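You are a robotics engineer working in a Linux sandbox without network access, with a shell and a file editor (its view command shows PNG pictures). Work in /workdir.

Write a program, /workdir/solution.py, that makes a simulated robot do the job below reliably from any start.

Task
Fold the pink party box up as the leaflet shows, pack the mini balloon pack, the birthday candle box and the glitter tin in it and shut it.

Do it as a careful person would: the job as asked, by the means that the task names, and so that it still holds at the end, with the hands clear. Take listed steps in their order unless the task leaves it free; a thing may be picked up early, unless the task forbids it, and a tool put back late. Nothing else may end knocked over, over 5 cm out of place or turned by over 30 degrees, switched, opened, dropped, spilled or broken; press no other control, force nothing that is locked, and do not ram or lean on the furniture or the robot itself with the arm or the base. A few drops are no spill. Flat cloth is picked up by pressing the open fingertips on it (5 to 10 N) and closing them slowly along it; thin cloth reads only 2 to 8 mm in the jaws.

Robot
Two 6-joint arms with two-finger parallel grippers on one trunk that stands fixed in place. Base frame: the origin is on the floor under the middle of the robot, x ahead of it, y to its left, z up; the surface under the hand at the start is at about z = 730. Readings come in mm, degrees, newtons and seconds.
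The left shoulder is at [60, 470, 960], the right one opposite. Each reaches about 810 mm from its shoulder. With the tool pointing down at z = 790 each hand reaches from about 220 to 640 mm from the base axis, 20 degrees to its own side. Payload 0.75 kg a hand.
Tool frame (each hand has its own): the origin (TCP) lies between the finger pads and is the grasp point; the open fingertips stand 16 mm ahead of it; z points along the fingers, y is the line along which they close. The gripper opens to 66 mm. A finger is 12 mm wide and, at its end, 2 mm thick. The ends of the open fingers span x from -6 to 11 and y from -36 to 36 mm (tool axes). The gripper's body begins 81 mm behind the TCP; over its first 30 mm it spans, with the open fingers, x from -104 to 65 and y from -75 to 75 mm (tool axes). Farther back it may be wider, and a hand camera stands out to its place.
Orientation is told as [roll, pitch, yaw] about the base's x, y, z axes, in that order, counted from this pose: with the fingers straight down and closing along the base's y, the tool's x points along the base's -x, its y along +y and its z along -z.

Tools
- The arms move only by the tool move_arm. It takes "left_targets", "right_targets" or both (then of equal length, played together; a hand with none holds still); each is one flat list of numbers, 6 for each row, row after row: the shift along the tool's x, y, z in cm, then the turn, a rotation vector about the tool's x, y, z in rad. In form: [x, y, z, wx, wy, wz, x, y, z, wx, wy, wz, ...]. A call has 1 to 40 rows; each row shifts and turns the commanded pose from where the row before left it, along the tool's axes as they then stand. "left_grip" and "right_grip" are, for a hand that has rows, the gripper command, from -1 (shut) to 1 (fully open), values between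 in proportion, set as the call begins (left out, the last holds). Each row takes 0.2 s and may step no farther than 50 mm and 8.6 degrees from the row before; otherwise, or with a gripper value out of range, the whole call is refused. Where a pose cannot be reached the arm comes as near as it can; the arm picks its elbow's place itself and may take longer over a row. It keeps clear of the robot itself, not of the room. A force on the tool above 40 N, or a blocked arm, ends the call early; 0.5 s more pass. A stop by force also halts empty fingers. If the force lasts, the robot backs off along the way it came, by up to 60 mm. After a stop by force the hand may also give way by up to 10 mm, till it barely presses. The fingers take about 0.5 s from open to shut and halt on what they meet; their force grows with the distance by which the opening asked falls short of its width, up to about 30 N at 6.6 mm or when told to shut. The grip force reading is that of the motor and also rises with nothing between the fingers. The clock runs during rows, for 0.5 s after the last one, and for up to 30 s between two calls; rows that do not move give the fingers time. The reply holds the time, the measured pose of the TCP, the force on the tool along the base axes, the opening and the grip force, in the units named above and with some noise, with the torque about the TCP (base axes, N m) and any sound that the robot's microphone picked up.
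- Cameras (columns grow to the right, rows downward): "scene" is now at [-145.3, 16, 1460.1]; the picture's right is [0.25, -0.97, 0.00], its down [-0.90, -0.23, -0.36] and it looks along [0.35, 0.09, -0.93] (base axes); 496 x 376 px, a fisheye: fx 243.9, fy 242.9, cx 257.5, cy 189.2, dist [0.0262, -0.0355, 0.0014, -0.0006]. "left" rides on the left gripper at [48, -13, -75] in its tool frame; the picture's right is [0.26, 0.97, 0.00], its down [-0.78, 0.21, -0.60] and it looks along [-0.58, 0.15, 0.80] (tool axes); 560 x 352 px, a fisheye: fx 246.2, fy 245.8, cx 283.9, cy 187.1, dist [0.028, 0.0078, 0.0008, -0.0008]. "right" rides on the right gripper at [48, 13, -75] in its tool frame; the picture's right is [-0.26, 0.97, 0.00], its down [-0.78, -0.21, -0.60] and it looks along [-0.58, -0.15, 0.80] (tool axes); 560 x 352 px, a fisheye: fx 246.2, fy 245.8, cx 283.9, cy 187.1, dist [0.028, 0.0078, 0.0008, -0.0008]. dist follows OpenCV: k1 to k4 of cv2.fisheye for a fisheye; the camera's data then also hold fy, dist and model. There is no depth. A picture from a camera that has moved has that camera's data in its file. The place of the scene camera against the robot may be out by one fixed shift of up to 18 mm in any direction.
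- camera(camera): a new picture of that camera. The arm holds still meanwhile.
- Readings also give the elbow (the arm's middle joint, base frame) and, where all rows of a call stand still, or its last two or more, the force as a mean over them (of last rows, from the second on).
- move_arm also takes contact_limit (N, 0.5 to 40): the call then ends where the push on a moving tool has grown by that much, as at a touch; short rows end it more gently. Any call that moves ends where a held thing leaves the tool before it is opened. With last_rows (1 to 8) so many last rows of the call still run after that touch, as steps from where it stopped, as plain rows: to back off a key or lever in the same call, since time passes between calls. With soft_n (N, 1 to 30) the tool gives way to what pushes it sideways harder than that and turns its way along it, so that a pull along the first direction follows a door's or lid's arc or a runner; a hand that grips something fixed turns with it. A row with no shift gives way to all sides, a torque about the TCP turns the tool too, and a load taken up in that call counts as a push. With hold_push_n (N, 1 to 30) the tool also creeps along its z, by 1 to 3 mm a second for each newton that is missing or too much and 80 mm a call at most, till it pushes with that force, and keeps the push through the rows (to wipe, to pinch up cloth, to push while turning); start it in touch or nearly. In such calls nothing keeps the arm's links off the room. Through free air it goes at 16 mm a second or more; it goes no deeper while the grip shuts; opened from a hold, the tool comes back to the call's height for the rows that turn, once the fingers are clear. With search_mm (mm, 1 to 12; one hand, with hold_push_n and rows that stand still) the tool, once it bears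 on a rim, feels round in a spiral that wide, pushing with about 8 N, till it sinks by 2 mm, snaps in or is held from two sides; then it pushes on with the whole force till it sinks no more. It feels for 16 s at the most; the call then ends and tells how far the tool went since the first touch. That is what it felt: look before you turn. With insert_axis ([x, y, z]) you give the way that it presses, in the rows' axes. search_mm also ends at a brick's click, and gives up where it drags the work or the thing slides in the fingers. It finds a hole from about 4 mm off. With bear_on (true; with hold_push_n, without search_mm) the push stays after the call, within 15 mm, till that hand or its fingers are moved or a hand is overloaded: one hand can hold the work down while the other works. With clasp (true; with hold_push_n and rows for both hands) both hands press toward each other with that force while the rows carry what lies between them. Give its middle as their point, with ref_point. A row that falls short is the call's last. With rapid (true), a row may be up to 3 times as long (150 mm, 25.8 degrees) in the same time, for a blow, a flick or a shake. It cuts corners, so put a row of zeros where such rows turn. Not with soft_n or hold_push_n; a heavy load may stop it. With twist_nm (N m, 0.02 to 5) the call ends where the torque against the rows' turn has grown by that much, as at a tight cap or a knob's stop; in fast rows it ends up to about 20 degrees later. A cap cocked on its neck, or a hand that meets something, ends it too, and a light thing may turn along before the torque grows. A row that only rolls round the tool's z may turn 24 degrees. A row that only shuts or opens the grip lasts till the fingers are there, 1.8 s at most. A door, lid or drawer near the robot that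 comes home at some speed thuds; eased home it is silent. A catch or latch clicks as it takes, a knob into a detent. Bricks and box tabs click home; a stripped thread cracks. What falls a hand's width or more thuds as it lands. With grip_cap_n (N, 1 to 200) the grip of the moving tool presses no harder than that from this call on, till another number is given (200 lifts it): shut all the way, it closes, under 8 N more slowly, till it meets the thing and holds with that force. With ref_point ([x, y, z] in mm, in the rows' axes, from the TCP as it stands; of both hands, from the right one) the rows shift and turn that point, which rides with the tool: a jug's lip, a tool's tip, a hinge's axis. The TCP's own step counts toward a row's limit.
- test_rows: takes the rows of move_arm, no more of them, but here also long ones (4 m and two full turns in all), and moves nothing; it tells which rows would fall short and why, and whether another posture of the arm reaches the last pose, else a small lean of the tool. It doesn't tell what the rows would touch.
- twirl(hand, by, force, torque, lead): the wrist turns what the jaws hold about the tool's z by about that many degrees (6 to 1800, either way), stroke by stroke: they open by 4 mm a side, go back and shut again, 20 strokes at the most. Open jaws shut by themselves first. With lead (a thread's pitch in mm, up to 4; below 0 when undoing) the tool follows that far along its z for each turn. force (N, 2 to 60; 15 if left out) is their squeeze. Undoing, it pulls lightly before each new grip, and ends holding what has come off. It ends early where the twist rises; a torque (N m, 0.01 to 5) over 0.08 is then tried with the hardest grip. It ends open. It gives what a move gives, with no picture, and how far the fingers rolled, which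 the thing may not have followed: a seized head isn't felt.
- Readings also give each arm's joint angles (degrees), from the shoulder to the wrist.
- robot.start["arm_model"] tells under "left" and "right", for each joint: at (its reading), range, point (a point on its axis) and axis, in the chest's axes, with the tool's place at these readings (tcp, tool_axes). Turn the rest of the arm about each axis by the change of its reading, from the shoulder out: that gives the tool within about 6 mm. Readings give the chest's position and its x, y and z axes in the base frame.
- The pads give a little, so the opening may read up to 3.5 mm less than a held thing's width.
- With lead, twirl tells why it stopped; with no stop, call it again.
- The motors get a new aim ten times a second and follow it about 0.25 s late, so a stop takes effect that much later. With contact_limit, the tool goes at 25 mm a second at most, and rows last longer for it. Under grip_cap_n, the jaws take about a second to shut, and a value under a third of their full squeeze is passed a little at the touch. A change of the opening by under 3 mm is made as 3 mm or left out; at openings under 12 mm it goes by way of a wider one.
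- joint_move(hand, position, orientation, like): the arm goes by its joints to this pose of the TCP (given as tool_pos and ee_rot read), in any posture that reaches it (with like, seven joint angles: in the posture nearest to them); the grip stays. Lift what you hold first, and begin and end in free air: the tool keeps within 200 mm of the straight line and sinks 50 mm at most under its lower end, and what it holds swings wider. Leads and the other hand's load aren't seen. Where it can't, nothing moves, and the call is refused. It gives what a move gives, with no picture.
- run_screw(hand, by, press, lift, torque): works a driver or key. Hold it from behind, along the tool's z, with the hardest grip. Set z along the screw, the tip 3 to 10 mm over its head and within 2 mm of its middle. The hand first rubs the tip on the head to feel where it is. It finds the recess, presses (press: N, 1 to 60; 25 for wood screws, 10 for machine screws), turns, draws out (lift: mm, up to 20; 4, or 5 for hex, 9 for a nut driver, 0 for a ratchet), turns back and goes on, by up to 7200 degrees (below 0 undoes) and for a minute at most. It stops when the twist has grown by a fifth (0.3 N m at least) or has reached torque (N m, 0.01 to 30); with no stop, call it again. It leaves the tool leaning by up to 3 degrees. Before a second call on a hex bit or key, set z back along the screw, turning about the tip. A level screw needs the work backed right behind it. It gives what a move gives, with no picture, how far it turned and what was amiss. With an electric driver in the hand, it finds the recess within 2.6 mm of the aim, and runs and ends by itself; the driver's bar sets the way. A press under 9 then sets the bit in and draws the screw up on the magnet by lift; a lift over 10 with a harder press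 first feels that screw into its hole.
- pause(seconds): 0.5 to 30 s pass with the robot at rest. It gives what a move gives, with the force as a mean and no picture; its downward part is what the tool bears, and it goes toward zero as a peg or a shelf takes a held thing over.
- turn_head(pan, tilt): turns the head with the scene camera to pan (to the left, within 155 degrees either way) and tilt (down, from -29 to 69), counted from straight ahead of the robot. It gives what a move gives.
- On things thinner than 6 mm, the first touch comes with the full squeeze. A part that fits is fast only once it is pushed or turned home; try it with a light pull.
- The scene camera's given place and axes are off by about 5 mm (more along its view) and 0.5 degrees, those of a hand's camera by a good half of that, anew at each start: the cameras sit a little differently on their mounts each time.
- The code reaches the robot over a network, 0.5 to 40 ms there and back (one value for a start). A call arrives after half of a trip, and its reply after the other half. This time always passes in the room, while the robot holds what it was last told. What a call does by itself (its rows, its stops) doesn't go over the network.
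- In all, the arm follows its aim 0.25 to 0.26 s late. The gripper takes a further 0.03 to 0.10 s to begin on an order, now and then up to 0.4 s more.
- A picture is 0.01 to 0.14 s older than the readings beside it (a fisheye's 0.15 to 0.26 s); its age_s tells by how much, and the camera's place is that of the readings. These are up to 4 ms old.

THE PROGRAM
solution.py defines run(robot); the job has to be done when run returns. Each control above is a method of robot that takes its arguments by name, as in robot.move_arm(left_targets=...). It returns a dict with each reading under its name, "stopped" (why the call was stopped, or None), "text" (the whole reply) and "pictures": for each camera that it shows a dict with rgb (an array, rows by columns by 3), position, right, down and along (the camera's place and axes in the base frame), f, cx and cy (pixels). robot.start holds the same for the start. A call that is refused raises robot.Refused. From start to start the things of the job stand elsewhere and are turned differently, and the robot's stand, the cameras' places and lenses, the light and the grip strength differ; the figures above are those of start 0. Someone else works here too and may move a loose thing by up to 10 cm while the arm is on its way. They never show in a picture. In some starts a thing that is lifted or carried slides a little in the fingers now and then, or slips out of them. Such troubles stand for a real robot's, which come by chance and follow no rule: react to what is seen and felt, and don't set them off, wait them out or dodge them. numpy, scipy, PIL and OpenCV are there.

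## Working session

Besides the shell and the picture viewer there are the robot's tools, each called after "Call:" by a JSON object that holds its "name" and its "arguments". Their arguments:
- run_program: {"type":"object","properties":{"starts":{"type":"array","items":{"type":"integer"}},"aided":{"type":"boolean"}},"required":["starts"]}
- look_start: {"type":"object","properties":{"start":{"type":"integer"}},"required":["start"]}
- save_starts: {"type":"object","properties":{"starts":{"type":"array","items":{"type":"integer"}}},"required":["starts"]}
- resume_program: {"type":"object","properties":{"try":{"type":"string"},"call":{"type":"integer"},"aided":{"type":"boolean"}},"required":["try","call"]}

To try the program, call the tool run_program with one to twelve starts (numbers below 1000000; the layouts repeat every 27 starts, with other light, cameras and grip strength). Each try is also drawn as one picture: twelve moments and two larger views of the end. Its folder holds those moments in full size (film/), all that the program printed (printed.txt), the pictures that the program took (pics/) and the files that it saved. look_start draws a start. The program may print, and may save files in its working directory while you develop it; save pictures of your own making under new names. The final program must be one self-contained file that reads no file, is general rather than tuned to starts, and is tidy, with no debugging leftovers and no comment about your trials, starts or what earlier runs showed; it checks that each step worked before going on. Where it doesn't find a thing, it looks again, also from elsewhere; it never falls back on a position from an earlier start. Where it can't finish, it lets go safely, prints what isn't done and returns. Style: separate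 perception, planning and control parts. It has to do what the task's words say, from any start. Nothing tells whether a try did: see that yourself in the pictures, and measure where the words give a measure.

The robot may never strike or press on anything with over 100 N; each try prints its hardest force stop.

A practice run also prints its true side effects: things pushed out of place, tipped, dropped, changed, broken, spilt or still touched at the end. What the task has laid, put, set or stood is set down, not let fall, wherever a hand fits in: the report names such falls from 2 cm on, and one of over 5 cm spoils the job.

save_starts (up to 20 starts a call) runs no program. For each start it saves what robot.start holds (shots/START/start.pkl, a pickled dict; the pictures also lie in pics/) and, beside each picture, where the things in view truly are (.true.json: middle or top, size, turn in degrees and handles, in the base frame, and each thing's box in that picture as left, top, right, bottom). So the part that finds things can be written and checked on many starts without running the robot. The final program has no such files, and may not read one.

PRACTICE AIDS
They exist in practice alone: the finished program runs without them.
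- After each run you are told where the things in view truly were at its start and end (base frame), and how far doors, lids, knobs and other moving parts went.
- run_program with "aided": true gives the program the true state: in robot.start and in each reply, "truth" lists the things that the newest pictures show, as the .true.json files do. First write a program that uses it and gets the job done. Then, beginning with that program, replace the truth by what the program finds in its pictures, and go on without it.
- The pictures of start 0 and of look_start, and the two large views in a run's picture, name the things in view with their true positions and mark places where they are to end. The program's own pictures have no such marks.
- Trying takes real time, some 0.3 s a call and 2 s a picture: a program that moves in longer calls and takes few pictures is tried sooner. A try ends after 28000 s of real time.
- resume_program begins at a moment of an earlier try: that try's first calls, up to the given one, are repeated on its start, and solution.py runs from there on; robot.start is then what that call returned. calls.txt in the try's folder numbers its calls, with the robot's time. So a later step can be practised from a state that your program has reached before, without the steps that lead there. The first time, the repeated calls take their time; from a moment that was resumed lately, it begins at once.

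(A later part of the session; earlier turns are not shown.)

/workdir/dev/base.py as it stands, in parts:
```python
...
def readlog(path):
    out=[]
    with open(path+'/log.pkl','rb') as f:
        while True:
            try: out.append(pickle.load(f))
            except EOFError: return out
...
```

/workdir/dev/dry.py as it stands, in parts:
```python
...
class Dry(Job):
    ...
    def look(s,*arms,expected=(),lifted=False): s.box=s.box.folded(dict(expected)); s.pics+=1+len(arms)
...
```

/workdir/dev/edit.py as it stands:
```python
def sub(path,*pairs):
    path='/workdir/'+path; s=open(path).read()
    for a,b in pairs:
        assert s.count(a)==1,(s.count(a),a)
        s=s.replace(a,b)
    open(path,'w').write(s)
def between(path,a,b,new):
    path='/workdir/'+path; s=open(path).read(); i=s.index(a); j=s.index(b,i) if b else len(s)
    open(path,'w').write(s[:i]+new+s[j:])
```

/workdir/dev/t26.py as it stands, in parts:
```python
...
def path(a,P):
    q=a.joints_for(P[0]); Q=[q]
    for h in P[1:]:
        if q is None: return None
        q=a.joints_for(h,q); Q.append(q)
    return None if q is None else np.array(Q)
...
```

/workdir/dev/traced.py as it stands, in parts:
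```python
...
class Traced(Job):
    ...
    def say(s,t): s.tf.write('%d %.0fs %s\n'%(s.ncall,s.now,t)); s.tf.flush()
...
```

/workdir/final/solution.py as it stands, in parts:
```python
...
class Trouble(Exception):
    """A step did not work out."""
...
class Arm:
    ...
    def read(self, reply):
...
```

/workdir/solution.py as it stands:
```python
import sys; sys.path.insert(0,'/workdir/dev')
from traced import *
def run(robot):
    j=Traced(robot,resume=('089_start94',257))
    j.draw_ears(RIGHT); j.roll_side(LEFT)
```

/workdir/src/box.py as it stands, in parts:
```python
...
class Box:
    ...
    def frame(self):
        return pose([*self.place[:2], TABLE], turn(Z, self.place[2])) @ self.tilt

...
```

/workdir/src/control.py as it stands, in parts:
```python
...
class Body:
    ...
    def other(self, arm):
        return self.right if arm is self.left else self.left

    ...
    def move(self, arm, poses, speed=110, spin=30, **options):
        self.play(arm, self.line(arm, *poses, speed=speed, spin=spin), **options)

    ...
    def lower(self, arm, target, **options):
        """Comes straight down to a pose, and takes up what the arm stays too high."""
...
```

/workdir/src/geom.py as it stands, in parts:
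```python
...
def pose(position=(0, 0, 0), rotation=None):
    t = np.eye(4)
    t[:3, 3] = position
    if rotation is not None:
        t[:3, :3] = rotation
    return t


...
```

```bash
cd /workdir; cut -c1-190 runs/090_start94/trace.txt
```

```text
257 417s == draw_ears[-1]
258 419s swing<approach:39<draw_ears r [-3 -100 115] e[-1 0 -2] g47.5 F[7 10 -4] fw=77 bw=73 lfe=84 lbe=83 low=42 lwt=39 rfe=80 rbe=83 rwt=44 box[352 148 -0 -0]
261 420s LOOK approach:40<draw_ears moved[-2.2 -4.3 0.0][0.0 -0.0 -0.5] err[-6.1 3.5 0.0][-0.0 -0.4 0.1] rfe=85(80)
262 421s draw_ears:342 r [-6 -69 67] e[-2 -1 -0] g47.5 F[-5 -8 5] 
263 423s press<draw_ears:343 r [-12 -67 60] e[-2 -0 -1] g47.5 F[-6 -8 5] 
264 424s press<draw_ears:343 r [-4 -67 54] e[0 1 1] g47.3 F[-6 -8 6] 
265 424s press<draw_ears:343 r [-4 -66 54] e[1 1 1] g46.8 F[-5 -6 8] 
266 425s press<draw_ears:343 r [-4 -66 54] e[0 1 -0] g46.8 F[-7 -9 8] 
267 426s draw_ears:347 r [-7 -61 52] e[-1 3 2] g46.5 F[-5 -9 12] bw=77 rfe=85 rbe=92
268 427s draw_ears:348 r [-8 -61 50] e[-2 2 -1] g35.6 F[-5 -8 10] fw=82 bw=81
269 428s draw_ears:347 r [-7 -59 50] e[0 1 2] g35.1 F[-6 -10 15] rfe=89
270 429s draw_ears:348 r [-7 -59 47] e[1 2 -0] g25.9 F[-3 -6 12] fw=86 bw=85
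271 430s draw_ears:347 r [-6 -57 46] e[3 1 3] g25.3 F[-6 -11 17] rfe=92 rbe=95 box[353 150 1 -0]
272 431s draw_ears:348 r [-6 -57 45] e[4 1 1] g18.8 F[-1 -5 13] fw=91 bw=89
274 432s draw_ears:350 
275 432s LOOK draw_ears:350 moved[0.9 2.4 -0.0][0.0 -0.0 1.5] err[-5.7 3.4 0.6][0.2 -0.1 0.2] rfe=85(92) rbe=85(95)
276 433s ease_front_wall:357<draw_ears r [-6 -57 44] e[5 1 1] g19.5 F[5 4 11] 
278 434s ease_front_wall:358<draw_ears 
279 434s LOOK ease_front_wall:358<draw_ears moved[-0.0 -0.5 0.0][0.0 0.0 0.0] err[-5.6 2.8 -0.1][-0.0 -0.1 0.2] rfe=85(91) rbe=85(95)
279 434s == roll_side[1]
280 436s roll_side:364 l [-21 200 66] e[-1 -1 2] g65.9 F[1 -3 4] 
281 439s roll_side:365 l [-19 74 44] e[1 -0 2] g65.9 F[-5 7 4] lfe=90 lbe=90 low=90 lwt=99 liw=10
282 440s roll_side:370 l [-18 66 36] e[1 0 3] g45.1 F[-5 7 6] liw=24
283 441s roll_side:370 l [-18 70 27] e[2 1 2] g35.3 F[1 -2 5] liw=42
284 443s roll_side:370 l [-18 75 21] e[2 3 1] g31.1 F[0 0 4] liw=54
285 444s roll_side:371 l [-18 76 21] e[2 0 4] g23.2 F[-5 6 8] lwt=94 liw=66
286 446s roll_side:374 l [-18 82 21] e[2 0 2] g9.7 F[6 -6 -1] lwt=69 liw=111
287 448s lock_tab:381<roll_side l [-17 84 19] e[2 -0 3] g10.4 F[-6 9 6] lwt=83 liw=98 HEARD click
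288 453s lock_tab:391<roll_side 
289 456s lock_tab:392<roll_side l [-19 83 25] e[0 -1 -0] g26.5 F[5 -7 -5] 
```

```bash
cd /workdir; python3 - <<'E'
import sys; sys.path[:0]=['dev','src']
from base import readlog
for n,t,name,k,o in readlog('runs/090_start94'):
    if name=='move_arm' and n<22: print(n+257, 'cmd',round((k['right_grip']+1)*33,1) if 'right_grip' in k else None,'read',o['right_finger_gap'],'force',o['right_gripper_force'], len(k.get('right_targets',[]))//6, [x for x in o['text'].split('\n') if 'open' in x or 'grip' in x.lower() and 'force' not in x][:2])
E
```

```text
258 cmd 47.3 read 47.5 force 0.0 7 []
262 cmd 46.9 read 47.5 force 0.0 3 []
263 cmd None read 47.5 force 0.0 3 []
264 cmd None read 47.3 force 0.0 2 []
265 cmd None read 46.8 force 0.0 1 []
266 cmd None read 46.8 force 0.0 1 []
267 cmd None read 46.5 force 0.0 1 []
268 cmd 36.4 read 35.6 force 0.0 2 []
269 cmd None read 35.1 force 0.1 1 []
270 cmd 27.2 read 25.9 force 0.0 2 []
271 cmd None read 25.3 force 0.0 1 []
272 cmd 20.0 read 18.8 force 0.1 2 []
276 cmd 22.0 read 19.5 force 0.0 3 []
```

```bash
cd /workdir; python3 - <<'E'
import sys; sys.path.insert(0,'dev')
from edit import *
between('src/steps.py','''        self.look(self.other(arm))
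        slack = 0.85''','''    def roll_side''','''        self.look(self.other(arm))
        self.ease_front_wall(arm, gap)

    def ease_front_wall(self, arm, gap):
        """The front finger lets its ear go back if the wall leans inwards, where it would bar the inner wall's way."""
        for _ in range(2):
            lean = self.box.angles["front wall"] - 90
            if lean < 0.5:
                return
            slack = 3 + min(lean, 3)
            gap += slack
            self.move(arm, [pose(-slack / 2 * self.box.frame[:3, 0]) @ arm.goal], gap=gap, still=2)
            self.look(self.other(arm))

''')
E
```

```text
(no output)
```

Call:
{"name": "resume_program", "arguments": {"try": "089_start94", "call": 257, "aided": true}}

```text
start 94: the program ran to its end; ended at 456 s after 32 calls; force stops 0; side effects: partybox right front ear is still touched; partybox right dust is still touched; partybox right back ear is still touched; picture: runs/091_start94/film.png
truly, at the start (base frame, mm): pink party box middle [399.0, 285.0, 731.0], turned -83.0 degrees; mini balloon pack middle [311.0, -128.0, 747.0], turned 111.0 degrees; pink party box inside top [403.0, 285.0, 733.0], turned -83.0 degrees; birthday candle box middle [474.0, -79.0, 747.0], turned 104.0 degrees; glitter tin middle [392.0, -103.0, 747.0], turned 107.0 degrees; goods board middle [392.0, -103.0, 734.0], turned 107.0 degrees; pink party box back wall middle [478.0, 294.0, 731.0], turned to -0.0 degrees (shut 90.0, open 0.0); pink party box front wall middle [321.0, 276.0, 731.0], turned to 0.0 degrees (shut 90.0, open 0.0); pink party box right outer wall middle [412.0, 175.0, 731.0], turned to -0.0 degrees (shut 90.0, open 0.0); pink party box right back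 ear middle [488.0, 192.0, 731.0], turned to 0.0 degrees (shut 90.0, open 0.0); pink party box right front ear middle [334.0, 174.0, 731.0], turned to -0.0 degrees (shut 90.0, open 0.0); pink party box left outer wall middle [386.0, 395.0, 731.0], turned to -0.0 degrees (shut 90.0, open 0.0); pink party box right wall top middle [416.0, 144.0, 731.0], turned to -0.0 degrees (shut 90.0, open 0.0); pink party box left back ear middle [464.0, 396.0, 731.0], turned to 0.0 degrees (shut 90.0, open 0.0); pink party box left front ear middle [310.0, 377.0, 731.0], turned to -0.0 degrees (shut 90.0, open 0.0); pink party box left wall top middle [383.0, 426.0, 731.0], turned to -0.0 degrees (shut 90.0, open 0.0)
truly, at the end (base frame, mm): pink party box middle [353.0, 149.0, 731.0], turned -89.0 degrees; mini balloon pack middle [311.0, -128.0, 747.0], turned 111.0 degrees; pink party box inside top [357.0, 149.0, 733.0], turned -89.0 degrees; birthday candle box middle [474.0, -79.0, 747.0], turned 104.0 degrees; glitter tin middle [392.0, -103.0, 747.0], turned 107.0 degrees; pink party box left front ear middle [322.0, 229.0, 758.0], turned to 89.4 degrees (shut 90.0, open 0.0); pink party box left inner wall middle [352.0, 225.0, 761.0], turned to 95.1 degrees (shut 90.0, open 0.0); pink party box left outer wall middle [352.0, 233.0, 759.0], turned to 89.5 degrees (shut 90.0, open 0.0); pink party box left wall top middle [352.0, 229.0, 787.0], turned to 84.1 degrees (shut 90.0, open 0.0); pink party box right front ear middle [324.0, 70.0, 758.0], turned to 92.6 degrees (shut 90.0, open 0.0); pink party box right back ear middle [384.0, 72.0, 758.0], turned to 95.3 degrees (shut 90.0, open 0.0); pink party box left back ear middle [382.0, 230.0, 758.0], turned to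 89.4 degrees (shut 90.0, open 0.0); pink party box right outer wall middle [354.0, 38.0, 732.0], turned to 0.7 degrees (shut 90.0, open 0.0); pink party box right lid wing middle [409.0, 58.0, 837.0], turned to 0.8 degrees (shut 90.0, open 0.0); pink party box right wall top middle [355.0, 8.0, 735.0], turned to 43.9 degrees (shut 90.0, open 0.0); pink party box front wall middle [301.0, 148.0, 759.0], turned to 89.2 degrees (shut 90.0, open 0.0)
truly, parts that move: pink party box back wall turns from 90 (shut) to 0 (open) degrees: -0 at the start, -0 to 89.7 on the way, 87.5 at the end; pink party box front wall turns from 90 (shut) to 0 (open) degrees: 0 at the start, 0 to 91.2 on the way, 89.2 at the end; pink party box right outer wall turns from 90 (shut) to 0 (open) degrees: -0 at the start, -0 to 0.7 on the way, 0.7 at the end; pink party box right back ear turns from 90 (shut) to 0 (open) degrees: 0 at the start, 0 to 95.8 on the way, 95.3 at the end; pink party box right front ear turns from 90 (shut) to 0 (open) degrees: -0 at the start, -0 to 93 on the way, 92.6 at the end; pink party box left outer wall turns from 90 (shut) to 0 (open) degrees: -0 at the start, -0 to 90.5 on the way, 89.5 at the end; pink party box right wall top turns from 90 (shut) to 0 (open) degrees: -0 at the start, -0 to 44 on the way, 43.9 at the end; pink party box left back ear turns from 90 (shut) to 0 (open) degrees: 0 at the start, 0 to 90 on the way, 89.4 at the end
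```

```bash
cd /workdir; cut -c1-190 runs/091_start94/trace.txt | tail -22
```

```text
267 426s draw_ears:347 r [-7 -61 52] e[-2 2 2] g46.5 F[-4 -8 12] bw=77 rfe=86 rbe=92
268 427s draw_ears:348 r [-7 -61 50] e[-2 2 -1] g35.6 F[-5 -8 10] fw=82 bw=82
269 428s draw_ears:347 r [-7 -59 50] e[0 2 2] g35.1 F[-6 -11 13] rfe=90 rbe=95
270 429s draw_ears:348 r [-7 -59 47] e[0 1 -1] g25.9 F[-3 -6 12] fw=86 bw=85
271 430s draw_ears:347 r [-7 -58 47] e[3 0 3] g25.2 F[-5 -10 16]  box[353 150 1 -0]
272 431s draw_ears:348 r [-6 -58 44] e[4 0 0] g18.6 F[-2 -6 14] fw=91 bw=90
274 432s draw_ears:350 
275 432s LOOK draw_ears:350 moved[0.6 2.2 -0.0][0.0 0.0 1.5] err[-5.8 3.4 0.6][0.2 -0.0 0.1] rfe=85(92) rbe=85(95)
276 433s ease_front_wall:361<draw_ears r [-6 -57 46] e[6 1 2] g22.3 F[5 5 12] rfe=93
278 434s ease_front_wall:362<draw_ears 
279 434s LOOK ease_front_wall:362<draw_ears moved[0.0 -0.3 0.0][-0.0 0.0 -0.0] err[-5.8 3.2 0.6][0.2 0.1 0.1] rfe=85(93) rbe=85(96)
279 434s == roll_side[1]
280 436s roll_side:368 l [-21 199 67] e[-0 -1 2] g65.9 F[1 -1 3] 
281 440s roll_side:369 l [-18 73 43] e[1 -1 1] g65.9 F[-5 7 4] lfe=90 lbe=90 low=90 lwt=99 liw=11
282 441s roll_side:374 l [-18 66 36] e[2 -0 3] g44.9 F[-5 6 6] liw=24
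283 442s roll_side:374 l [-18 70 27] e[2 1 2] g36.0 F[1 -1 5] liw=41
284 443s roll_side:374 l [-17 73 22] e[2 1 2] g28.8 F[1 -1 7] liw=53
285 445s roll_side:375 l [-17 76 21] e[2 0 4] g23.2 F[-4 6 10] lwt=95 liw=64
286 447s roll_side:378 l [-17 82 22] e[3 0 3] g9.8 F[5 -5 0] lwt=70 liw=110
287 449s lock_tab:385<roll_side l [-17 84 20] e[3 -0 3] g10.5 F[-7 9 8] lwt=84 liw=96 HEARD click
288 454s lock_tab:395<roll_side 
289 456s lock_tab:396<roll_side l [-20 83 26] e[0 -1 -0] g25.6 F[6 -6 -4] 
```

```bash
cd /workdir; cat > dev/inject.py <<'E'
"""Traced job with Trouble raised at chosen places (tests of the recovery). Scenario list is consumed from /workdir/dev/scenario.txt"""
import sys; sys.path.insert(0,'/workdir/dev')
from traced import *
class Injected(Traced):
    faults=[]
    def hit(s,what):
        names=[]; fr=inspect.currentframe()
        while fr: names.append(fr.f_code.co_name); fr=fr.f_back
        for F in s.faults:
            if F[0]==what and F[1] in names:
                F[2]-=1
                if F[2]==0: s.say('INJECT %s'%F); raise Trouble('injected')
    def play(s,a,*x,**k):
        super().play(a,*x,**k); s.hit('play')
    def look(s,*a,**k):
        super().look(*a,**k); s.hit('look')
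def run(robot):
    L=open('/workdir/dev/scenario.txt').read().strip().split('\n'); open('/workdir/dev/scenario.txt','w').write('\n'.join(L[1:]+L[:1]))
    j=Injected(robot); j.faults=[[w.split(':')[0],w.split(':')[1],int(w.split(':')[2])] for w in L[0].split()]; j.say('SCENARIO '+L[0]); j.run()
E
cat > dev/scenario.txt <<'E'
look:hand_over:1 look:pack:3 play:tuck_lid:3
look:take_back_wall:1 play:fold_ear:3 play:crimp_flap:2
play:crease_right_flap:2 play:raise_side:4 play:bend_flap:4
look:crease_left_flap:1 play:draw_ears:8 play:tuck_lid:4
E
cp dev/inject.py solution.py; grep -n "LOOK.*pack\|LOOK.*approach" runs/089_start82/trace.txt | cut -c1-120 | tail -22
```

```text
98:145 217s LOOK approach:40<take_back_wall moved[0.6 0.3 -1.1][-0.4 0.3 -0.1] err[1.6 -3.7 -3.5][-0.6 2.4 -0.7] 
122:168 273s LOOK approach:40<hold moved[0.1 -0.3 0.0][0.0 -0.0 -0.2] err[2.2 -3.6 -0.1][0.0 0.1 -0.5] 
129:176 281s LOOK approach:40<fold_ear moved[0.1 -0.4 -0.0][-0.0 -0.0 0.1] err[1.9 -3.7 -0.0][0.0 0.1 -0.4] 
138:187 303s LOOK approach:40<fold_ear moved[-0.3 0.0 0.0][-0.0 -0.0 0.2] err[2.1 -4.1 0.5][0.1 -4.1 0.2] 
148:199 325s LOOK approach:40<hold moved[-0.5 1.7 0.0][-0.0 -0.0 0.2] err[2.4 -3.8 -0.1][0.0 -0.0 -0.4] rfe=85(80)
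155:207 332s LOOK approach:40<fold_ear moved[0.2 1.6 -0.0][-0.0 -0.0 -0.3] err[1.9 -3.4 0.2][-0.1 0.2 -0.6] rfe=85(80)
164:218 353s LOOK approach:40<fold_ear moved[-0.2 0.3 0.0][0.0 -0.0 0.1] err[2.0 -3.6 -0.0][-0.1 0.1 -0.7] rfe=86(80)
174:229 377s LOOK approach:40<raise_side moved[0.0 -0.7 0.0][0.0 -0.0 0.2] err[2.1 -4.2 0.1][-0.1 -0.2 -0.7] rfe=85(80)
186:243 397s LOOK approach:40<draw_ears moved[-2.7 -4.7 0.0][0.0 -0.0 -0.3] err[2.4 -3.5 0.1][0.0 -0.5 -0.7] rfe=85(80)
219:277 439s LOOK approach:40<raise_side moved[0.1 -0.8 0.0][0.0 0.0 0.4] err[2.7 -3.6 -0.4][-0.2 0.0 -0.2] 
230:291 461s LOOK approach:40<hold_ridge moved[-0.2 -0.7 0.0][-0.0 -0.0 -0.1] err[1.5 -4.1 2.5][-1.4 0.3 -0.7] 
253:315 501s LOOK approach:40<shift_box moved[-0.0 2.4 -0.0][0.0 -0.0 0.2] err[1.6 -2.8 0.4][0.0 -0.0 -0.3] rwt=83(89)
272:336 541s LOOK approach:40<pack moved[0.1 1.6 0.0][0.0 -0.0 -0.1] err[-1.5 -3.7 0.4][0.1 0.0 -0.5] rwt=83(89) riw=97(
298:363 578s LOOK approach:40<pack moved[-0.0 0.4 0.0][0.0 -0.0 -0.1] err[-1.5 -3.3 0.3][0.1 0.0 -0.6] rwt=83(89) riw=97
324:390 608s LOOK approach:40<pack moved[0.0 -0.3 0.0][0.0 -0.0 0.1] err[-1.5 -3.6 0.3][0.1 0.0 -0.5] liw=100(96) rwt=83
336:403 630s LOOK approach:40<shift_box moved[0.0 -0.5 -0.0][0.0 -0.0 0.1] err[-1.5 -4.0 0.3][0.1 0.0 -0.4] liw=101(96) 
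342:411 642s LOOK approach:40<hold_ridge moved[-0.0 1.5 0.0][0.0 -0.0 0.1] err[1.8 -4.3 0.4][0.1 0.1 -0.4] lwt=88(83) li
348:419 652s LOOK approach:40<bend_flap moved[0.5 2.1 -0.0][-0.0 0.0 0.6] err[2.2 -2.1 -1.6][1.4 0.0 0.1] lwt=88(83) liw
358:431 671s LOOK approach:40<bend_flap moved[0.5 1.3 -0.0][-0.0 0.0 0.1] err[2.2 -1.8 -0.5][0.6 0.1 -0.3] lwt=88(83) li
377:454 714s LOOK approach:40<hold_ridge moved[0.4 -1.0 -0.0][-0.0 0.0 -0.7] err[2.3 -2.8 0.4][0.0 0.2 -0.5] lwt=89(83) 
384:462 720s LOOK approach:40<bend_flap moved[-0.1 -2.0 -0.0][0.0 0.0 -0.1] err[2.2 -5.2 -0.6][-0.6 -0.1 -0.5] lwt=88(83
404:485 769s LOOK approach:40<tuck_lid moved[-0.0 -1.2 -0.0][0.0 0.0 -0.0] err[1.9 -4.1 0.2][-0.2 -0.1 -0.1] lid=4(-0) l
```

Call:
{"name": "run_program", "arguments": {"starts": [110,111,112,113], "aided": true}}

```text
start 110: the program ran to its end; ended at 1027 s after 667 calls; force stops 1, the hardest at 40 N; side effects: none; picture: runs/092_start110/film.png
truly, at the start (base frame, mm): pink party box middle [350.0, 254.0, 731.0], turned -94.0 degrees; mini balloon pack middle [300.0, -98.0, 747.0], turned 54.0 degrees; pink party box inside top [354.0, 253.0, 733.0], turned -94.0 degrees; birthday candle box middle [430.0, -207.0, 747.0], turned 47.0 degrees; glitter tin middle [365.0, -152.0, 747.0], turned 50.0 degrees; goods board middle [365.0, -152.0, 734.0], turned 50.0 degrees; pink party box right outer wall middle [343.0, 143.0, 731.0], turned to -0.0 degrees (shut 90.0, open 0.0); pink party box right inner wall middle [339.0, 82.0, 731.0], turned to -0.0 degrees (shut 90.0, open 0.0); pink party box right back ear middle [421.0, 147.0, 731.0], turned to 0.0 degrees (shut 90.0, open 0.0); pink party box right wall top middle [341.0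, 112.0, 731.0], turned to -0.0 degrees (shut 90.0, open 0.0); pink party box back wall middle [429.0, 249.0, 731.0], turned to -0.0 degrees (shut 90.0, open 0.0); pink party box right front ear middle [266.0, 156.0, 731.0], turned to -0.0 degrees (shut 90.0, open 0.0); pink party box front wall middle [271.0, 258.0, 731.0], turned to 0.0 degrees (shut 90.0, open 0.0); pink party box right lid wing middle [501.0, 152.0, 731.0], turned to 0.0 degrees (shut 90.0, open 0.0); pink party box lid middle [506.0, 244.0, 731.0], turned to -0.0 degrees (shut 90.0, open 0.0); pink party box left outer wall middle [357.0, 364.0, 731.0], turned to -0.0 degrees (shut 90.0, open 0.0)
truly, at the end (base frame, mm): pink party box middle [315.0, 107.0, 731.0], turned -89.0 degrees; goods board middle [365.0, -152.0, 734.0], turned 50.0 degrees; pink party box right wall top middle [316.0, 27.0, 787.0], turned to 82.9 degrees (shut 90.0, open 0.0); pink party box right lid wing middle [314.0, 36.0, 781.0], turned to 93.9 degrees (shut 90.0, open 0.0); pink party box right outer wall middle [316.0, 23.0, 759.0], turned to 89.5 degrees (shut 90.0, open 0.0); pink party box right inner wall middle [316.0, 31.0, 761.0], turned to 96.3 degrees (shut 90.0, open 0.0); pink party box right front ear middle [287.0, 27.0, 758.0], turned to 89.4 degrees (shut 90.0, open 0.0); pink party box left wall top middle [314.0, 187.0, 787.0], turned to 82.4 degrees (shut 90.0, open 0.0); pink party box left lid wing middle [312.0, 177.0, 781.0], turned to 95.9 degrees (shut 90.0, open 0.0); pink party box lid middle [319.0, 107.0, 800.0], turned to 74.0 degrees (shut 90.0, open 0.0); pink party box left outer wall middle [314.0, 190.0, 759.0], turned to 89.5 degrees (shut 90.0, open 0.0); pink party box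 left inner wall middle [314.0, 183.0, 761.0], turned to 96.8 degrees (shut 90.0, open 0.0); pink party box tuck flap middle [269.0, 106.0, 790.0], turned to 100.8 degrees (shut 90.0, open 0.0); pink party box left front ear middle [285.0, 187.0, 758.0], turned to 89.4 degrees (shut 90.0, open 0.0); pink party box back wall middle [367.0, 108.0, 759.0], turned to 90.1 degrees (shut 90.0, open 0.0); pink party box front wall middle [264.0, 106.0, 759.0], turned to 89.7 degrees (shut 90.0, open 0.0)
truly, parts that move: pink party box right outer wall turns from 90 (shut) to 0 (open) degrees: -0 at the start, -7.6 to 90.5 on the way, 89.5 at the end; pink party box right inner wall turns from 90 (shut) to 0 (open) degrees: -0 at the start, -3.7 to 108.7 on the way, 96.3 at the end; pink party box right back ear turns from 90 (shut) to 0 (open) degrees: 0 at the start, -1.4 to 138.9 on the way, 89.4 at the end; pink party box right wall top turns from 90 (shut) to 0 (open) degrees: -0 at the start, -2.3 to 99.4 on the way, 82.9 at the end; pink party box back wall turns from 90 (shut) to 0 (open) degrees: -0 at the start, -0.4 to 136.2 on the way, 90.1 at the end; pink party box right front ear turns from 90 (shut) to 0 (open) degrees: -0 at the start, -5.2 to 135.3 on the way, 89.4 at the end; pink party box front wall turns from 90 (shut) to 0 (open) degrees: 0 at the start, 0 to 138.5 on the way, 89.7 at the end; pink party box right lid wing turns from 90 (shut) to 0 (open) degrees: 0 at the start, -2.6 to 158.3 on the way, 93.9 at the end
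Trouble in raising the front and back walls: stopped in row 5 (left hand): the force on the tool passed its limit at 40 N (the readings are from after the stop)
Trouble in raising the front and back walls: injected
Trouble in packing the candle box: injected
Trouble in shutting the lid: injected
Trouble in shutting the lid: the box is not where it was
Trouble in shutting the lid: the box is not to be seen
Trouble in shutting the lid: the box is not to be seen
Not done: shutting the lid.

start 111: the program ran to its end; ended at 1026 s after 618 calls; force stops 0; side effects: none; picture: runs/092_start111/film.png
truly, at the start (base frame, mm): pink party box middle [349.0, 233.0, 731.0], turned -81.0 degrees; mini balloon pack middle [282.0, -198.0, 747.0], turned 126.0 degrees; pink party box inside top [353.0, 234.0, 733.0], turned -81.0 degrees; birthday candle box middle [427.0, -109.0, 747.0], turned 119.0 degrees; glitter tin middle [355.0, -154.0, 747.0], turned 122.0 degrees; pink party box back wall middle [427.0, 246.0, 731.0], turned to -0.0 degrees (shut 90.0, open 0.0); pink party box right outer wall middle [366.0, 124.0, 731.0], turned to -0.0 degrees (shut 90.0, open 0.0); pink party box front wall middle [271.0, 221.0, 731.0], turned to 0.0 degrees (shut 90.0, open 0.0); pink party box right back ear middle [442.0, 145.0, 731.0], turned to 0.0 degrees (shut 90.0, open 0.0); goods board middle [355.0, -154.0, 734.0], turned 122.0 degrees; pink party box right wall top middle [371.0, 93.0, 731.0], turned to -0.0 degrees (shut 90.0, open 0.0); pink party box right front ear middle [288.0, 120.0, 731.0], turned to -0.0 degrees (shut 90.0, open 0.0); pink party box left outer wall middle [331.0, 343.0, 731.0], turned to -0.0 degrees (shut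 90.0, open 0.0); pink party box right inner wall middle [376.0, 64.0, 731.0], turned to -0.0 degrees (shut 90.0, open 0.0); pink party box left back ear middle [409.0, 347.0, 731.0], turned to 0.0 degrees (shut 90.0, open 0.0); pink party box lid middle [503.0, 258.0, 731.0], turned to -0.0 degrees (shut 90.0, open 0.0)
truly, at the end (base frame, mm): pink party box inside top [324.0, 105.0, 733.0], turned -89.0 degrees; goods board middle [355.0, -154.0, 734.0], turned 122.0 degrees; pink party box right wall top middle [322.0, 25.0, 787.0], turned to 81.8 degrees (shut 90.0, open 0.0); pink party box right outer wall middle [322.0, 22.0, 759.0], turned to 89.5 degrees (shut 90.0, open 0.0); pink party box right inner wall middle [321.0, 29.0, 761.0], turned to 97.4 degrees (shut 90.0, open 0.0); pink party box right lid wing middle [322.0, 35.0, 764.0], turned to 94.4 degrees (shut 90.0, open 0.0); pink party box right front ear middle [292.0, 25.0, 758.0], turned to 89.4 degrees (shut 90.0, open 0.0); pink party box left wall top middle [319.0, 185.0, 787.0], turned to 83.1 degrees (shut 90.0, open 0.0); pink party box left outer wall middle [319.0, 189.0, 759.0], turned to 89.5 degrees (shut 90.0, open 0.0); pink party box left inner wall middle [319.0, 182.0, 761.0], turned to 96.1 degrees (shut 90.0, open 0.0); pink party box left front ear middle [290.0, 185.0, 758.0], turned to 89.4 degrees (shut 90.0, open 0.0); pink party box lid middle [321.0, 105.0, 784.0], turned to 91.3 degrees (shut 90.0, open 0.0); pink party box back wall middle [371.0, 106.0, 759.0], turned to 91.3 degrees (shut 90.0, open 0.0); pink party box tuck flap middle [271.0, 104.0, 758.0], turned to 88.2 degrees (shut 90.0, open 0.0); pink party box front wall middle [268.0, 104.0, 759.0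], turned to 89.1 degrees (shut 90.0, open 0.0); link lead middle [640.0, -147.0, 733.0]
truly, parts that move: pink party box back wall turns from 90 (shut) to 0 (open) degrees: -0 at the start, -0.4 to 133.9 on the way, 91.3 at the end; pink party box right outer wall turns from 90 (shut) to 0 (open) degrees: -0 at the start, -6.4 to 90.5 on the way, 89.5 at the end; pink party box front wall turns from 90 (shut) to 0 (open) degrees: 0 at the start, 0 to 138.8 on the way, 89.1 at the end; pink party box right back ear turns from 90 (shut) to 0 (open) degrees: 0 at the start, -0.1 to 141.7 on the way, 89.4 at the end; pink party box right wall top turns from 90 (shut) to 0 (open) degrees: -0 at the start, -2.4 to 99.5 on the way, 81.8 at the end; pink party box right front ear turns from 90 (shut) to 0 (open) degrees: -0 at the start, -5.6 to 143.6 on the way, 89.4 at the end; pink party box left outer wall turns from 90 (shut) to 0 (open) degrees: -0 at the start, -0.2 to 90.5 on the way, 89.5 at the end; pink party box right inner wall turns from 90 (shut) to 0 (open) degrees: -0 at the start, -3.7 to 110.1 on the way, 97.4 at the end
Trouble in raising the front and back walls: injected
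Trouble in folding in the ears: injected
Trouble in folding the lid's flaps: injected
The box is folded, packed and shut.

start 112: the program ran to its end; ended at 915 s after 565 calls; force stops 0; side effects: none; picture: runs/092_start112/film.png
truly, at the start (base frame, mm): pink party box middle [366.0, 293.0, 731.0], turned -107.0 degrees; mini balloon pack middle [505.0, -31.0, 747.0], turned -20.0 degrees; pink party box inside top [370.0, 292.0, 733.0], turned -107.0 degrees; birthday candle box middle [435.0, -185.0, 747.0], turned -27.0 degrees; glitter tin middle [470.0, -108.0, 747.0], turned -24.0 degrees; goods board middle [470.0, -108.0, 734.0], turned -24.0 degrees; pink party box right inner wall middle [316.0, 128.0, 731.0], turned to -0.0 degrees (shut 90.0, open 0.0); pink party box right wall top middle [325.0, 157.0, 731.0], turned to -0.0 degrees (shut 90.0, open 0.0); pink party box left back ear middle [470.0, 368.0, 731.0], turned to 0.0 degrees (shut 90.0, open 0.0); pink party box back wall middle [442.0, 270.0, 731.0], turned to -0.0 degrees (shut 90.0, open 0.0); pink party box left outer wall middle [399.0, 399.0, 731.0], turned to -0.0 degrees (shut 90.0, open 0.0); pink party box left wall top middle [408.0, 428.0, 731.0], turned to -0.0 degrees (shut 90.0, open 0.0); pink party box right back ear middle [411.0, 172.0, 731.0], turned to 0.0 degrees (shut 90.0, open 0.0); pink party box right outer wall middle [334.0, 187.0, 731.0], turned to -0.0 degrees (shut 90.0, open 0.0); pink party box left front ear middle [322.0, 413.0, 731.0], turned to -0.0 degrees (shut 90.0, open 0.0); pink party box front wall middle [291.0, 316.0, 731.0], turned to 0.0 degrees (shut 90.0, open 0.0)
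truly, at the end (base frame, mm): pink party box middle [367.0, 115.0, 731.0], turned 151.0 degrees; mini balloon pack middle [368.0, 110.0, 741.0], turned 152.0 degrees; pink party box inside top [365.0, 112.0, 733.0], turned 151.0 degrees; birthday candle box middle [369.0, 111.0, 757.0], turned -28.0 degrees; glitter tin middle [370.0, 111.0, 773.0], turned 72.0 degrees; pink party box tuck flap middle [349.0, 82.0, 906.0], turned to 35.4 degrees (shut 90.0, open 0.0); pink party box left lid wing middle [423.0, 26.0, 837.0], turned to 0.1 degrees (shut 90.0, open 0.0); pink party box lid middle [342.0, 70.0, 836.0], turned to -0.1 degrees (shut 90.0, open 0.0); goods board middle [470.0, -108.0, 734.0], turned -24.0 degrees; pink party box right lid wing middle [262.0, 114.0, 837.0], turned to 1.4 degrees (shut 90.0, open 0.0); pink party box back wall middle [342.0, 70.0, 759.0], turned to 90.0 degrees (shut 90.0, open 0.0); pink party box left wall top middle [438.0, 77.0, 787.0], turned to 84.4 degrees (shut 90.0, open 0.0); pink party box right wall top middle [297.0, 154.0, 787.0], turned to 85.4 degrees (shut 90.0, open 0.0); pink party box right front ear middle [311.0, 179.0, 758.0], turned to 89.4 degrees (shut 90.0, open 0.0); pink party box left inner wall middle [434.0, 78.0, 760.0], turned to 94.8 degrees (shut 90.0, open 0.0); pink party box left outer wall middle [440.0, 75.0, 759.0], turned to 89.5 degrees (shut 90.0, open 0.0)
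truly, parts that move: pink party box right inner wall turns from 90 (shut) to 0 (open) degrees: -0 at the start, -2.9 to 110.1 on the way, 93.8 at the end; pink party box right wall top turns from 90 (shut) to 0 (open) degrees: -0 at the start, -1.2 to 99.4 on the way, 85.4 at the end; pink party box left back ear turns from 90 (shut) to 0 (open) degrees: 0 at the start, -1.6 to 143.2 on the way, 89.4 at the end; pink party box back wall turns from 90 (shut) to 0 (open) degrees: -0 at the start, -0.1 to 135.8 on the way, 90 at the end; pink party box left outer wall turns from 90 (shut) to 0 (open) degrees: -0 at the start, -0.2 to 90.5 on the way, 89.5 at the end; pink party box left wall top turns from 90 (shut) to 0 (open) degrees: -0 at the start, -0 to 99.4 on the way, 84.4 at the end; pink party box right back ear turns from 90 (shut) to 0 (open) degrees: 0 at the start, -1.4 to 139.8 on the way, 89.4 at the end; pink party box right outer wall turns from 90 (shut) to 0 (open) degrees: -0 at the start, -6.8 to 90.4 on the way, 89.5 at the end
Trouble in raising the front and back walls: injected
Trouble in rolling the left wall: injected
Trouble in folding the lid's flaps: injected
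Trouble in folding the lid's flaps: the right arm fell short
The left hand is hindered: it found no way there; nothing moved
The right hand is hindered: it found no way there; nothing moved
Trouble in folding the lid's flaps: it found no way there; nothing moved
Trouble in folding the lid's flaps: the box is not to be seen
Not done: folding the lid's flaps, shutting the lid.

start 113: the program ran to its end; ended at 1003 s after 625 calls; force stops 0; side effects: none; picture: runs/092_start113/film.png
truly, at the start (base frame, mm): pink party box middle [470.0, 286.0, 731.0], turned -87.0 degrees; mini balloon pack middle [491.0, -233.0, 747.0], turned 162.0 degrees; pink party box inside top [474.0, 286.0, 733.0], turned -87.0 degrees; birthday candle box middle [555.0, -76.0, 747.0], turned 155.0 degrees; glitter tin middle [523.0, -154.0, 747.0], turned 158.0 degrees; pink party box right front ear middle [398.0, 180.0, 731.0], turned to -0.0 degrees (shut 90.0, open 0.0); goods board middle [523.0, -154.0, 734.0], turned 158.0 degrees; pink party box front wall middle [391.0, 282.0, 731.0], turned to 0.0 degrees (shut 90.0, open 0.0); pink party box right outer wall middle [476.0, 175.0, 731.0], turned to -0.0 degrees (shut 90.0, open 0.0); pink party box right wall top middle [478.0, 145.0, 731.0], turned to -0.0 degrees (shut 90.0, open 0.0); pink party box right inner wall middle [479.0, 115.0, 731.0], turned to -0.0 degrees (shut 90.0, open 0.0); pink party box left front ear middle [387.0, 384.0, 731.0], turned to -0.0 degrees (shut 90.0, open 0.0); pink party box right back ear middle [553.0, 188.0, 731.0], turned to 0.0 degrees (shut 90.0, open 0.0); pink party box back wall middle [549.0, 291.0, 731.0], turned to -0.0 degrees (shut 90.0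, open 0.0); pink party box left outer wall middle [464.0, 397.0, 731.0], turned to -0.0 degrees (shut 90.0, open 0.0); pink party box left wall top middle [462.0, 428.0, 731.0], turned to -0.0 degrees (shut 90.0, open 0.0)
truly, at the end (base frame, mm): pink party box middle [320.0, 99.0, 731.0], turned -90.0 degrees; pink party box right wall top middle [319.0, 18.0, 787.0], turned to 81.8 degrees (shut 90.0, open 0.0); pink party box right lid wing middle [316.0, 29.0, 787.0], turned to 96.7 degrees (shut 90.0, open 0.0); pink party box right outer wall middle [319.0, 15.0, 759.0], turned to 89.5 degrees (shut 90.0, open 0.0); pink party box right inner wall middle [319.0, 22.0, 761.0], turned to 97.3 degrees (shut 90.0, open 0.0); pink party box left wall top middle [320.0, 179.0, 787.0], turned to 83.4 degrees (shut 90.0, open 0.0); pink party box lid middle [323.0, 99.0, 805.0], turned to 67.2 degrees (shut 90.0, open 0.0); pink party box tuck flap middle [274.0, 99.0, 800.0], turned to 103.7 degrees (shut 90.0, open 0.0); goods board middle [523.0, -154.0, 734.0], turned 158.0 degrees; pink party box left outer wall middle [320.0, 182.0, 759.0], turned to 89.5 degrees (shut 90.0, open 0.0); pink party box left front ear middle [290.0, 179.0, 758.0], turned to 89.4 degrees (shut 90.0, open 0.0); pink party box back wall middle [370.0, 98.0, 759.0], turned to 91.1 degrees (shut 90.0, open 0.0); pink party box front wall middle [268.0, 99.0, 759.0], turned to 89.5 degrees (shut 90.0, open 0.0)
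truly, parts that move: pink party box right front ear turns from 90 (shut) to 0 (open) degrees: -0 at the start, -4.3 to 137.7 on the way, 89.4 at the end; pink party box front wall turns from 90 (shut) to 0 (open) degrees: 0 at the start, 0 to 137.9 on the way, 89.5 at the end; pink party box right outer wall turns from 90 (shut) to 0 (open) degrees: -0 at the start, -6.3 to 90.5 on the way, 89.5 at the end; pink party box right wall top turns from 90 (shut) to 0 (open) degrees: -0 at the start, -1.8 to 99.5 on the way, 81.8 at the end; pink party box right inner wall turns from 90 (shut) to 0 (open) degrees: -0 at the start, -3.5 to 110.9 on the way, 97.3 at the end; pink party box left front ear turns from 90 (shut) to 0 (open) degrees: -0 at the start, -4.3 to 138.3 on the way, 89.4 at the end; pink party box right back ear turns from 90 (shut) to 0 (open) degrees: 0 at the start, -1.3 to 140.5 on the way, 89.4 at the end; pink party box back wall turns from 90 (shut) to 0 (open) degrees: -0 at the start, -0.5 to 135.9 on the way, 91.1 at the end
Trouble in raising the front and back walls: injected
Trouble in rolling the left wall: injected
Trouble in shutting the lid: injected
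Trouble in shutting the lid: the box is not to be seen
Trouble in shutting the lid: the box is not to be seen
Trouble in shutting the lid: the box is not to be seen
Not done: shutting the lid.
```

```bash
cd /workdir; grep -n "STOP\|CLEAR\|INJECT\|SURVEY" runs/092_*/trace.txt | cut -c1-230; echo; head -75 runs/092_start110/trace.txt | cut -c1-200 | tail -62
```

```text
runs/092_start110/trace.txt:61:100 133s lever_front_wall:103<raise_long_walls l [-62 31 2] e[3 0 -0] g55.9 F[5 -2 22]  box[352 227 -2 0] STOP stopped in row 5 (left hand): the force on the tool passed its limit at 40 N (th
runs/092_start110/trace.txt:62:100 133s CLEAR stopped in row 5 (left hand): the force on the tool passed its limit at 40 N (the readings are from after the stop)
runs/092_start110/trace.txt:78:118 158s SURVEY [359 227 -2] true[353 227 -2] bw=0(-0) fw=30(30) lwt=2(-0) row=0(0)
runs/092_start110/trace.txt:109:150 215s INJECT ['look', 'hand_over', 0]
runs/092_start110/trace.txt:114:154 225s CLEAR injected
runs/092_start110/trace.txt:128:170 248s SURVEY [345 176 1] true[339 177 0] bw=0(0) fw=97(82) lwt=4(0) row=4(2)
runs/092_start110/trace.txt:326:390 605s roll_side:374<close_right_side r [-4 -69 26] e[4 -1 6] g30.2 F[5 12 1] riw=48 STOP stopped in row 1 (right hand): the held thing left the tool; the commanded pose 
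runs/092_start110/trace.txt:387:454 708s INJECT ['look', 'pack', 0]
runs/092_start110/trace.txt:398:464 722s CLEAR injected
runs/092_start110/trace.txt:406:472 733s SURVEY [336 113 44] true[330 113 43] 
runs/092_start110/trace.txt:533:615 955s INJECT ['play', 'tuck_lid', 0]
runs/092_start110/trace.txt:534:615 955s CLEAR injected
runs/092_start110/trace.txt:549:633 987s SURVEY [231 102 3] true[315 107 1] lid=1(74) tf=23(101)
runs/092_start110/trace.txt:553:637 996s CLEAR the box is not where it was
runs/092_start110/trace.txt:563:649 1012s CLEAR the box is not to be seen
runs/092_start110/trace.txt:573:661 1022s CLEAR the box is not to be seen
runs/092_start111/trace.txt:98:141 220s INJECT ['look', 'take_back_wall', 0]
runs/092_start111/trace.txt:103:145 232s CLEAR injected
runs/092_start111/trace.txt:117:161 258s SURVEY [316 189 -13] true[321 187 -13] bw=1(-0) fw=89(82) lwt=48(48) row=4(0)
runs/092_start111/trace.txt:185:232 397s INJECT ['play', 'fold_ear', 0]
runs/092_start111/trace.txt:186:232 397s CLEAR injected
runs/092_start111/trace.txt:200:248 424s SURVEY [359 172 5] true[363 170 4] lfe=-1(-1) lbe=-2(-0) rfe=-5(-1) rbe=68(67)
runs/092_start111/trace.txt:444:519 842s INJECT ['play', 'crimp_flap', 0]
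runs/092_start111/trace.txt:445:519 842s CLEAR injected
runs/092_start111/trace.txt:459:535 875s SURVEY [322 135 1] true[326 134 1] tf=42(42) llwg=0(1) rlwg=62(62)
runs/092_start111/trace.txt:526:612 1012s CLEAR None
runs/092_start112/trace.txt:103:145 223s INJECT ['play', 'crease_right_flap', 0]
runs/092_start112/trace.txt:109:150 236s CLEAR injected
runs/092_start112/trace.txt:123:166 262s SURVEY [324 212 24] true[319 215 24] bw=-1(11) fw=128(81) lwt=41(46) row=9(0)
runs/092_start112/trace.txt:237:291 498s INJECT ['play', 'raise_side', 0]
runs/092_start112/trace.txt:238:291 498s CLEAR injected
runs/092_start112/trace.txt:252:307 528s SURVEY [352 128 3] true[351 133 3] low=39(37) lwt=38(48) liw=8(2) rfe=93(80) rbe=83(82)
runs/092_start112/trace.txt:426:498 819s INJECT ['play', 'bend_flap', 0]
runs/092_start112/trace.txt:427:498 819s CLEAR injected
runs/092_start112/trace.txt:441:514 850s SURVEY [347 60 83] true[317 98 -5] tf=46(46) llwg=-16(0) rlwg=135(1)
runs/092_start112/trace.txt:458:536 882s CLEAR the right arm fell short
runs/092_start112/trace.txt:464:542 889s CLEAR it found no way there; nothing moved
runs/092_start112/trace.txt:476:556 909s CLEAR the box is not to be seen
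runs/092_start113/trace.txt:88:130 195s INJECT ['look', 'crease_left_flap', 0]
runs/092_start113/trace.txt:93:134 206s CLEAR injected
runs/092_start113/trace.txt:107:150 231s SURVEY [317 190 -11] true[317 186 -11] bw=1(0) fw=87(81) lwt=4(1) row=3(0)
runs/092_start113/trace.txt:250:311 514s INJECT ['play', 'draw_ears', 0]
runs/092_start113/trace.txt:251:311 514s CLEAR injected
runs/092_start113/trace.txt:265:327 545s SURVEY [347 152 -1] true[346 149 -1] low=41(39) lwt=35(41) liw=4(1) rfe=88(79) rbe=83(83)
runs/092_start113/trace.txt:494:583 959s INJECT ['play', 'tuck_lid', 0]
runs/092_start113/trace.txt:495:583 959s CLEAR injected
runs/092_start113/trace.txt:505:595 978s CLEAR the box is not to be seen
runs/092_start113/trace.txt:515:607 988s CLEAR the box is not to be seen
runs/092_start113/trace.txt:525:619 998s CLEAR the box is not to be seen

34 55s calibrate<get_ready:609 r [-15 -128 90] e[1 -0 -1] g66.0 F[-6 -21 2] 
37 59s calibrate<get_ready:609 r [90 -223 123] e[1 -2 -0] g66.0 F[15 14 -5] 
40 64s calibrate<get_ready:609 r [69 -197 97] e[-1 -0 -0] g66.0 F[-13 -14 4] 
43 70s calibrate<get_ready:609 r [-5 -124 95] e[-2 2 -1] g66.0 F[-6 -20 1] 
46 73s calibrate<get_ready:609 r [57 -157 85] e[5 -1 1] g66.0 F[11 16 -3] 
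49 77s calibrate<get_ready:609 r [15 -202 98] e[0 2 -0] g66.0 F[8 10 -5] 
52 84s calibrate<get_ready:609 r [1 -204 96] e[0 0 1] g66.0 F[2 7 -5] 
55 90s calibrate<get_ready:609 r [4 -403 270] e[-1 1 -1] g66.0 F[-1 1 -5] 
57 91s CAL [-0.9 0.1 -0.3 2.8 -1.7 0.2 -1.8 1.5 1.2 2.4 1.0 3.0 -0.1 -0.1 -0.0] [-0.5 0.3 -0.0 1.5 -2.5 -3.4 -1.5 -1.4 3.4 1.2 1.0 3.0 -0.1 -0.2 -0.1] [1.3 -3.9 14.9 0.1 0.3 0.1] box[356.2 253.2 -3.4]
57 91s == raise_long_walls
57 91s == drag_blank
58 94s swing<approach:39<drag_blank l [40 1 75] e[-1 1 1] g66.0 F[-7 5 3] 
61 95s LOOK approach:40<drag_blank moved[-0.2 0.4 0.0][0.0 -0.0 -0.0] err[6.0 0.5 0.5][0.0 -0.0 0.1] 
62 97s press<drag_blank:81<raise_long_walls l [39 -0 13] e[1 -1 0] g66.0 F[-8 3 3] 
63 98s press<drag_blank:81<raise_long_walls l [43 -1 6] e[2 -1 2] g66.0 F[-3 1 4] 
64 98s press<drag_blank:81<raise_long_walls l [42 -1 4] e[1 -1 0] g66.0 F[-4 2 13] 
65 99s press<drag_blank:81<raise_long_walls l [42 -0 4] e[1 -1 -0] g65.9 F[-5 2 15] 
66 101s drag_blank:84<raise_long_walls l [45 -5 4] e[3 5 -0] g66.0 F[-7 11 15]  box[359 226 -3 0]
67 101s drag_blank:87<raise_long_walls l [45 -5 4] e[0 -0 0] g66.0 F[5 -3 17] 
68 103s drag_blank:88<raise_long_walls l [44 -6 72] e[-1 -0 -1] g66.0 F[-1 -0 -5] 
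70 104s drag_blank:89<raise_long_walls 
71 104s LOOK drag_blank:89<raise_long_walls moved[-2.8 4.4 0.0][0.0 -0.0 0.8] err[6.0 0.2 -0.4][0.0 0.0 0.3] 
71 104s == lever_front_wall
72 107s swing<approach:39<lever_front_wall l [-64 0 45] e[0 1 -1] g66.0 F[6 -5 -4] 
75 108s LOOK approach:40<lever_front_wall moved[0.3 -0.2 -0.0][0.0 0.0 0.0] err[6.4 0.1 -0.4][0.0 -0.1 0.1] 
76 109s lever_front_wall:100<raise_long_walls l [-64 0 31] e[0 2 0] g66.0 F[2 1 4] 
77 110s press<lever_front_wall:101<raise_long_walls l [-67 -2 9] e[1 -1 0] g66.0 F[-6 4 3] 
78 111s press<lever_front_wall:101<raise_long_walls l [-64 -1 2] e[-1 0 1] g65.9 F[-7 5 7] 
79 112s press<lever_front_wall:101<raise_long_walls l [-64 -1 2] e[-0 0 1] g66.0 F[-6 5 19] 
80 113s press<lever_front_wall:101<raise_long_walls l [-64 -1 2] e[-0 0 0] g66.0 F[-6 2 20] 
81 115s lever_front_wall:103<raise_long_walls l [-63 0 3] e[3 1 0] g56.8 F[5 -2 17] 
82 116s lever_front_wall:110<raise_long_walls l [-63 0 3] e[-0 -0 -0] g56.7 F[-3 2 16] 
83 118s lever_front_wall:111<raise_long_walls l [-49 -0 24] e[0 -1 0] g49.3 F[-11 6 30] fw=65
84 120s roll_back:129<lever_front_wall l [-51 -0 24] e[1 0 -1] g51.4 F[7 -4 15] fw=30
85 121s roll_back:129<lever_front_wall l [-61 -0 16] e[-0 -0 -0] g57.1 F[4 -2 16] 
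86 122s lever_front_wall:116<raise_long_walls l [-62 -1 68] e[-2 0 -2] g58.2 F[-2 0 -6] 
87 124s lever_front_wall:121<raise_long_walls l [-64 -1 100] e[-1 1 -1] g66.0 F[6 -6 -3] 
89 125s lever_front_wall:122<raise_long_walls 
90 125s LOOK lever_front_wall:122<raise_long_walls moved[-0.6 0.3 0.0][-0.0 -0.0 0.1] err[6.4 0.3 -0.3][0.0 0.2 0.3] fw=30(30)
90 125s == lever_front_wall
91 126s swing<approach:39<lever_front_wall l [-68 30 74] e[-2 0 -0] g66.0 F[1 -2 4] 
94 127s LOOK approach:40<lever_front_wall moved[0.0 0.0 -0.0][-0.0 0.0 -0.0] err[6.4 0.3 -0.3][0.0 0.2 0.2] 
95 128s lever_front_wall:100<raise_long_walls l [-67 31 59] e[-2 1 0] g66.0 F[0 -1 3] 
96 129s press<lever_front_wall:101<raise_long_walls l [-69 30 10] e[1 -0 0] g66.0 F[-4 3 3] 
97 130s press<lever_front_wall:101<raise_long_walls l [-66 30 2] e[-1 0 1] g66.0 F[-8 5 9] 
98 131s press<lever_front_wall:101<raise_long_walls l [-66 30 2] e[-0 0 1] g66.0 F[-7 6 23] 
99 132s press<lever_front_wall:101<raise_long_walls l [-66 30 2] e[-0 0 0] g66.0 F[-3 1 27] 
100 133s lever_front_wall:103<raise_long_walls l [-62 31 2] e[3 0 -0] g55.9 F[5 -2 22]  box[352 227 -2 0] STOP stopped in row 5 (left hand): the force on the tool passed its limit at 40 N (th
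100 133s CLEAR stopped in row 5 (left hand): the force on the tool passed its limit at 40 N (the readings are from after the stop)
101 134s back_out:625<clear_hands r [-1 -370 277] e[-0 -0 -0] g66.0 F[2 3 2] 
102 136s back_out:626<clear_hands r [-1 -370 277] e[0 -0 -0] g66.0 F[1 2 2] 
103 136s back_out:625<clear_hands l [-64 32 4] e[-1 1 -2] g58.5 F[4 -3 -6] 
104 138s back_out:626<clear_hands l [-66 33 61] e[-0 2 -1] g65.5 F[-1 1 -6] 
105 139s park<clear_hands:618 
106 140s park<clear_hands:618 r [-5 -378 270] e[0 0 1] g66.0 F[3 1 3] 
107 140s park<clear_hands:618 
108 144s park<clear_hands:618 l [-30 171 279] e[0 -1 -1] g65.5 F[-2 -1 -5] 
109 145s find_box 
111 148s swing l [-82 2 239] e[0 0 -0] g65.5 F[7 -5 2] 
112 149s survey 
114 152s swing l [-30 171 280] e[-0 -0 0] g65.5 F[-6 -0 -4] 
115 155s swing r [-62 -89 244] e[-3 1 -0] g66.0 F[-4 -12 -2] 
```

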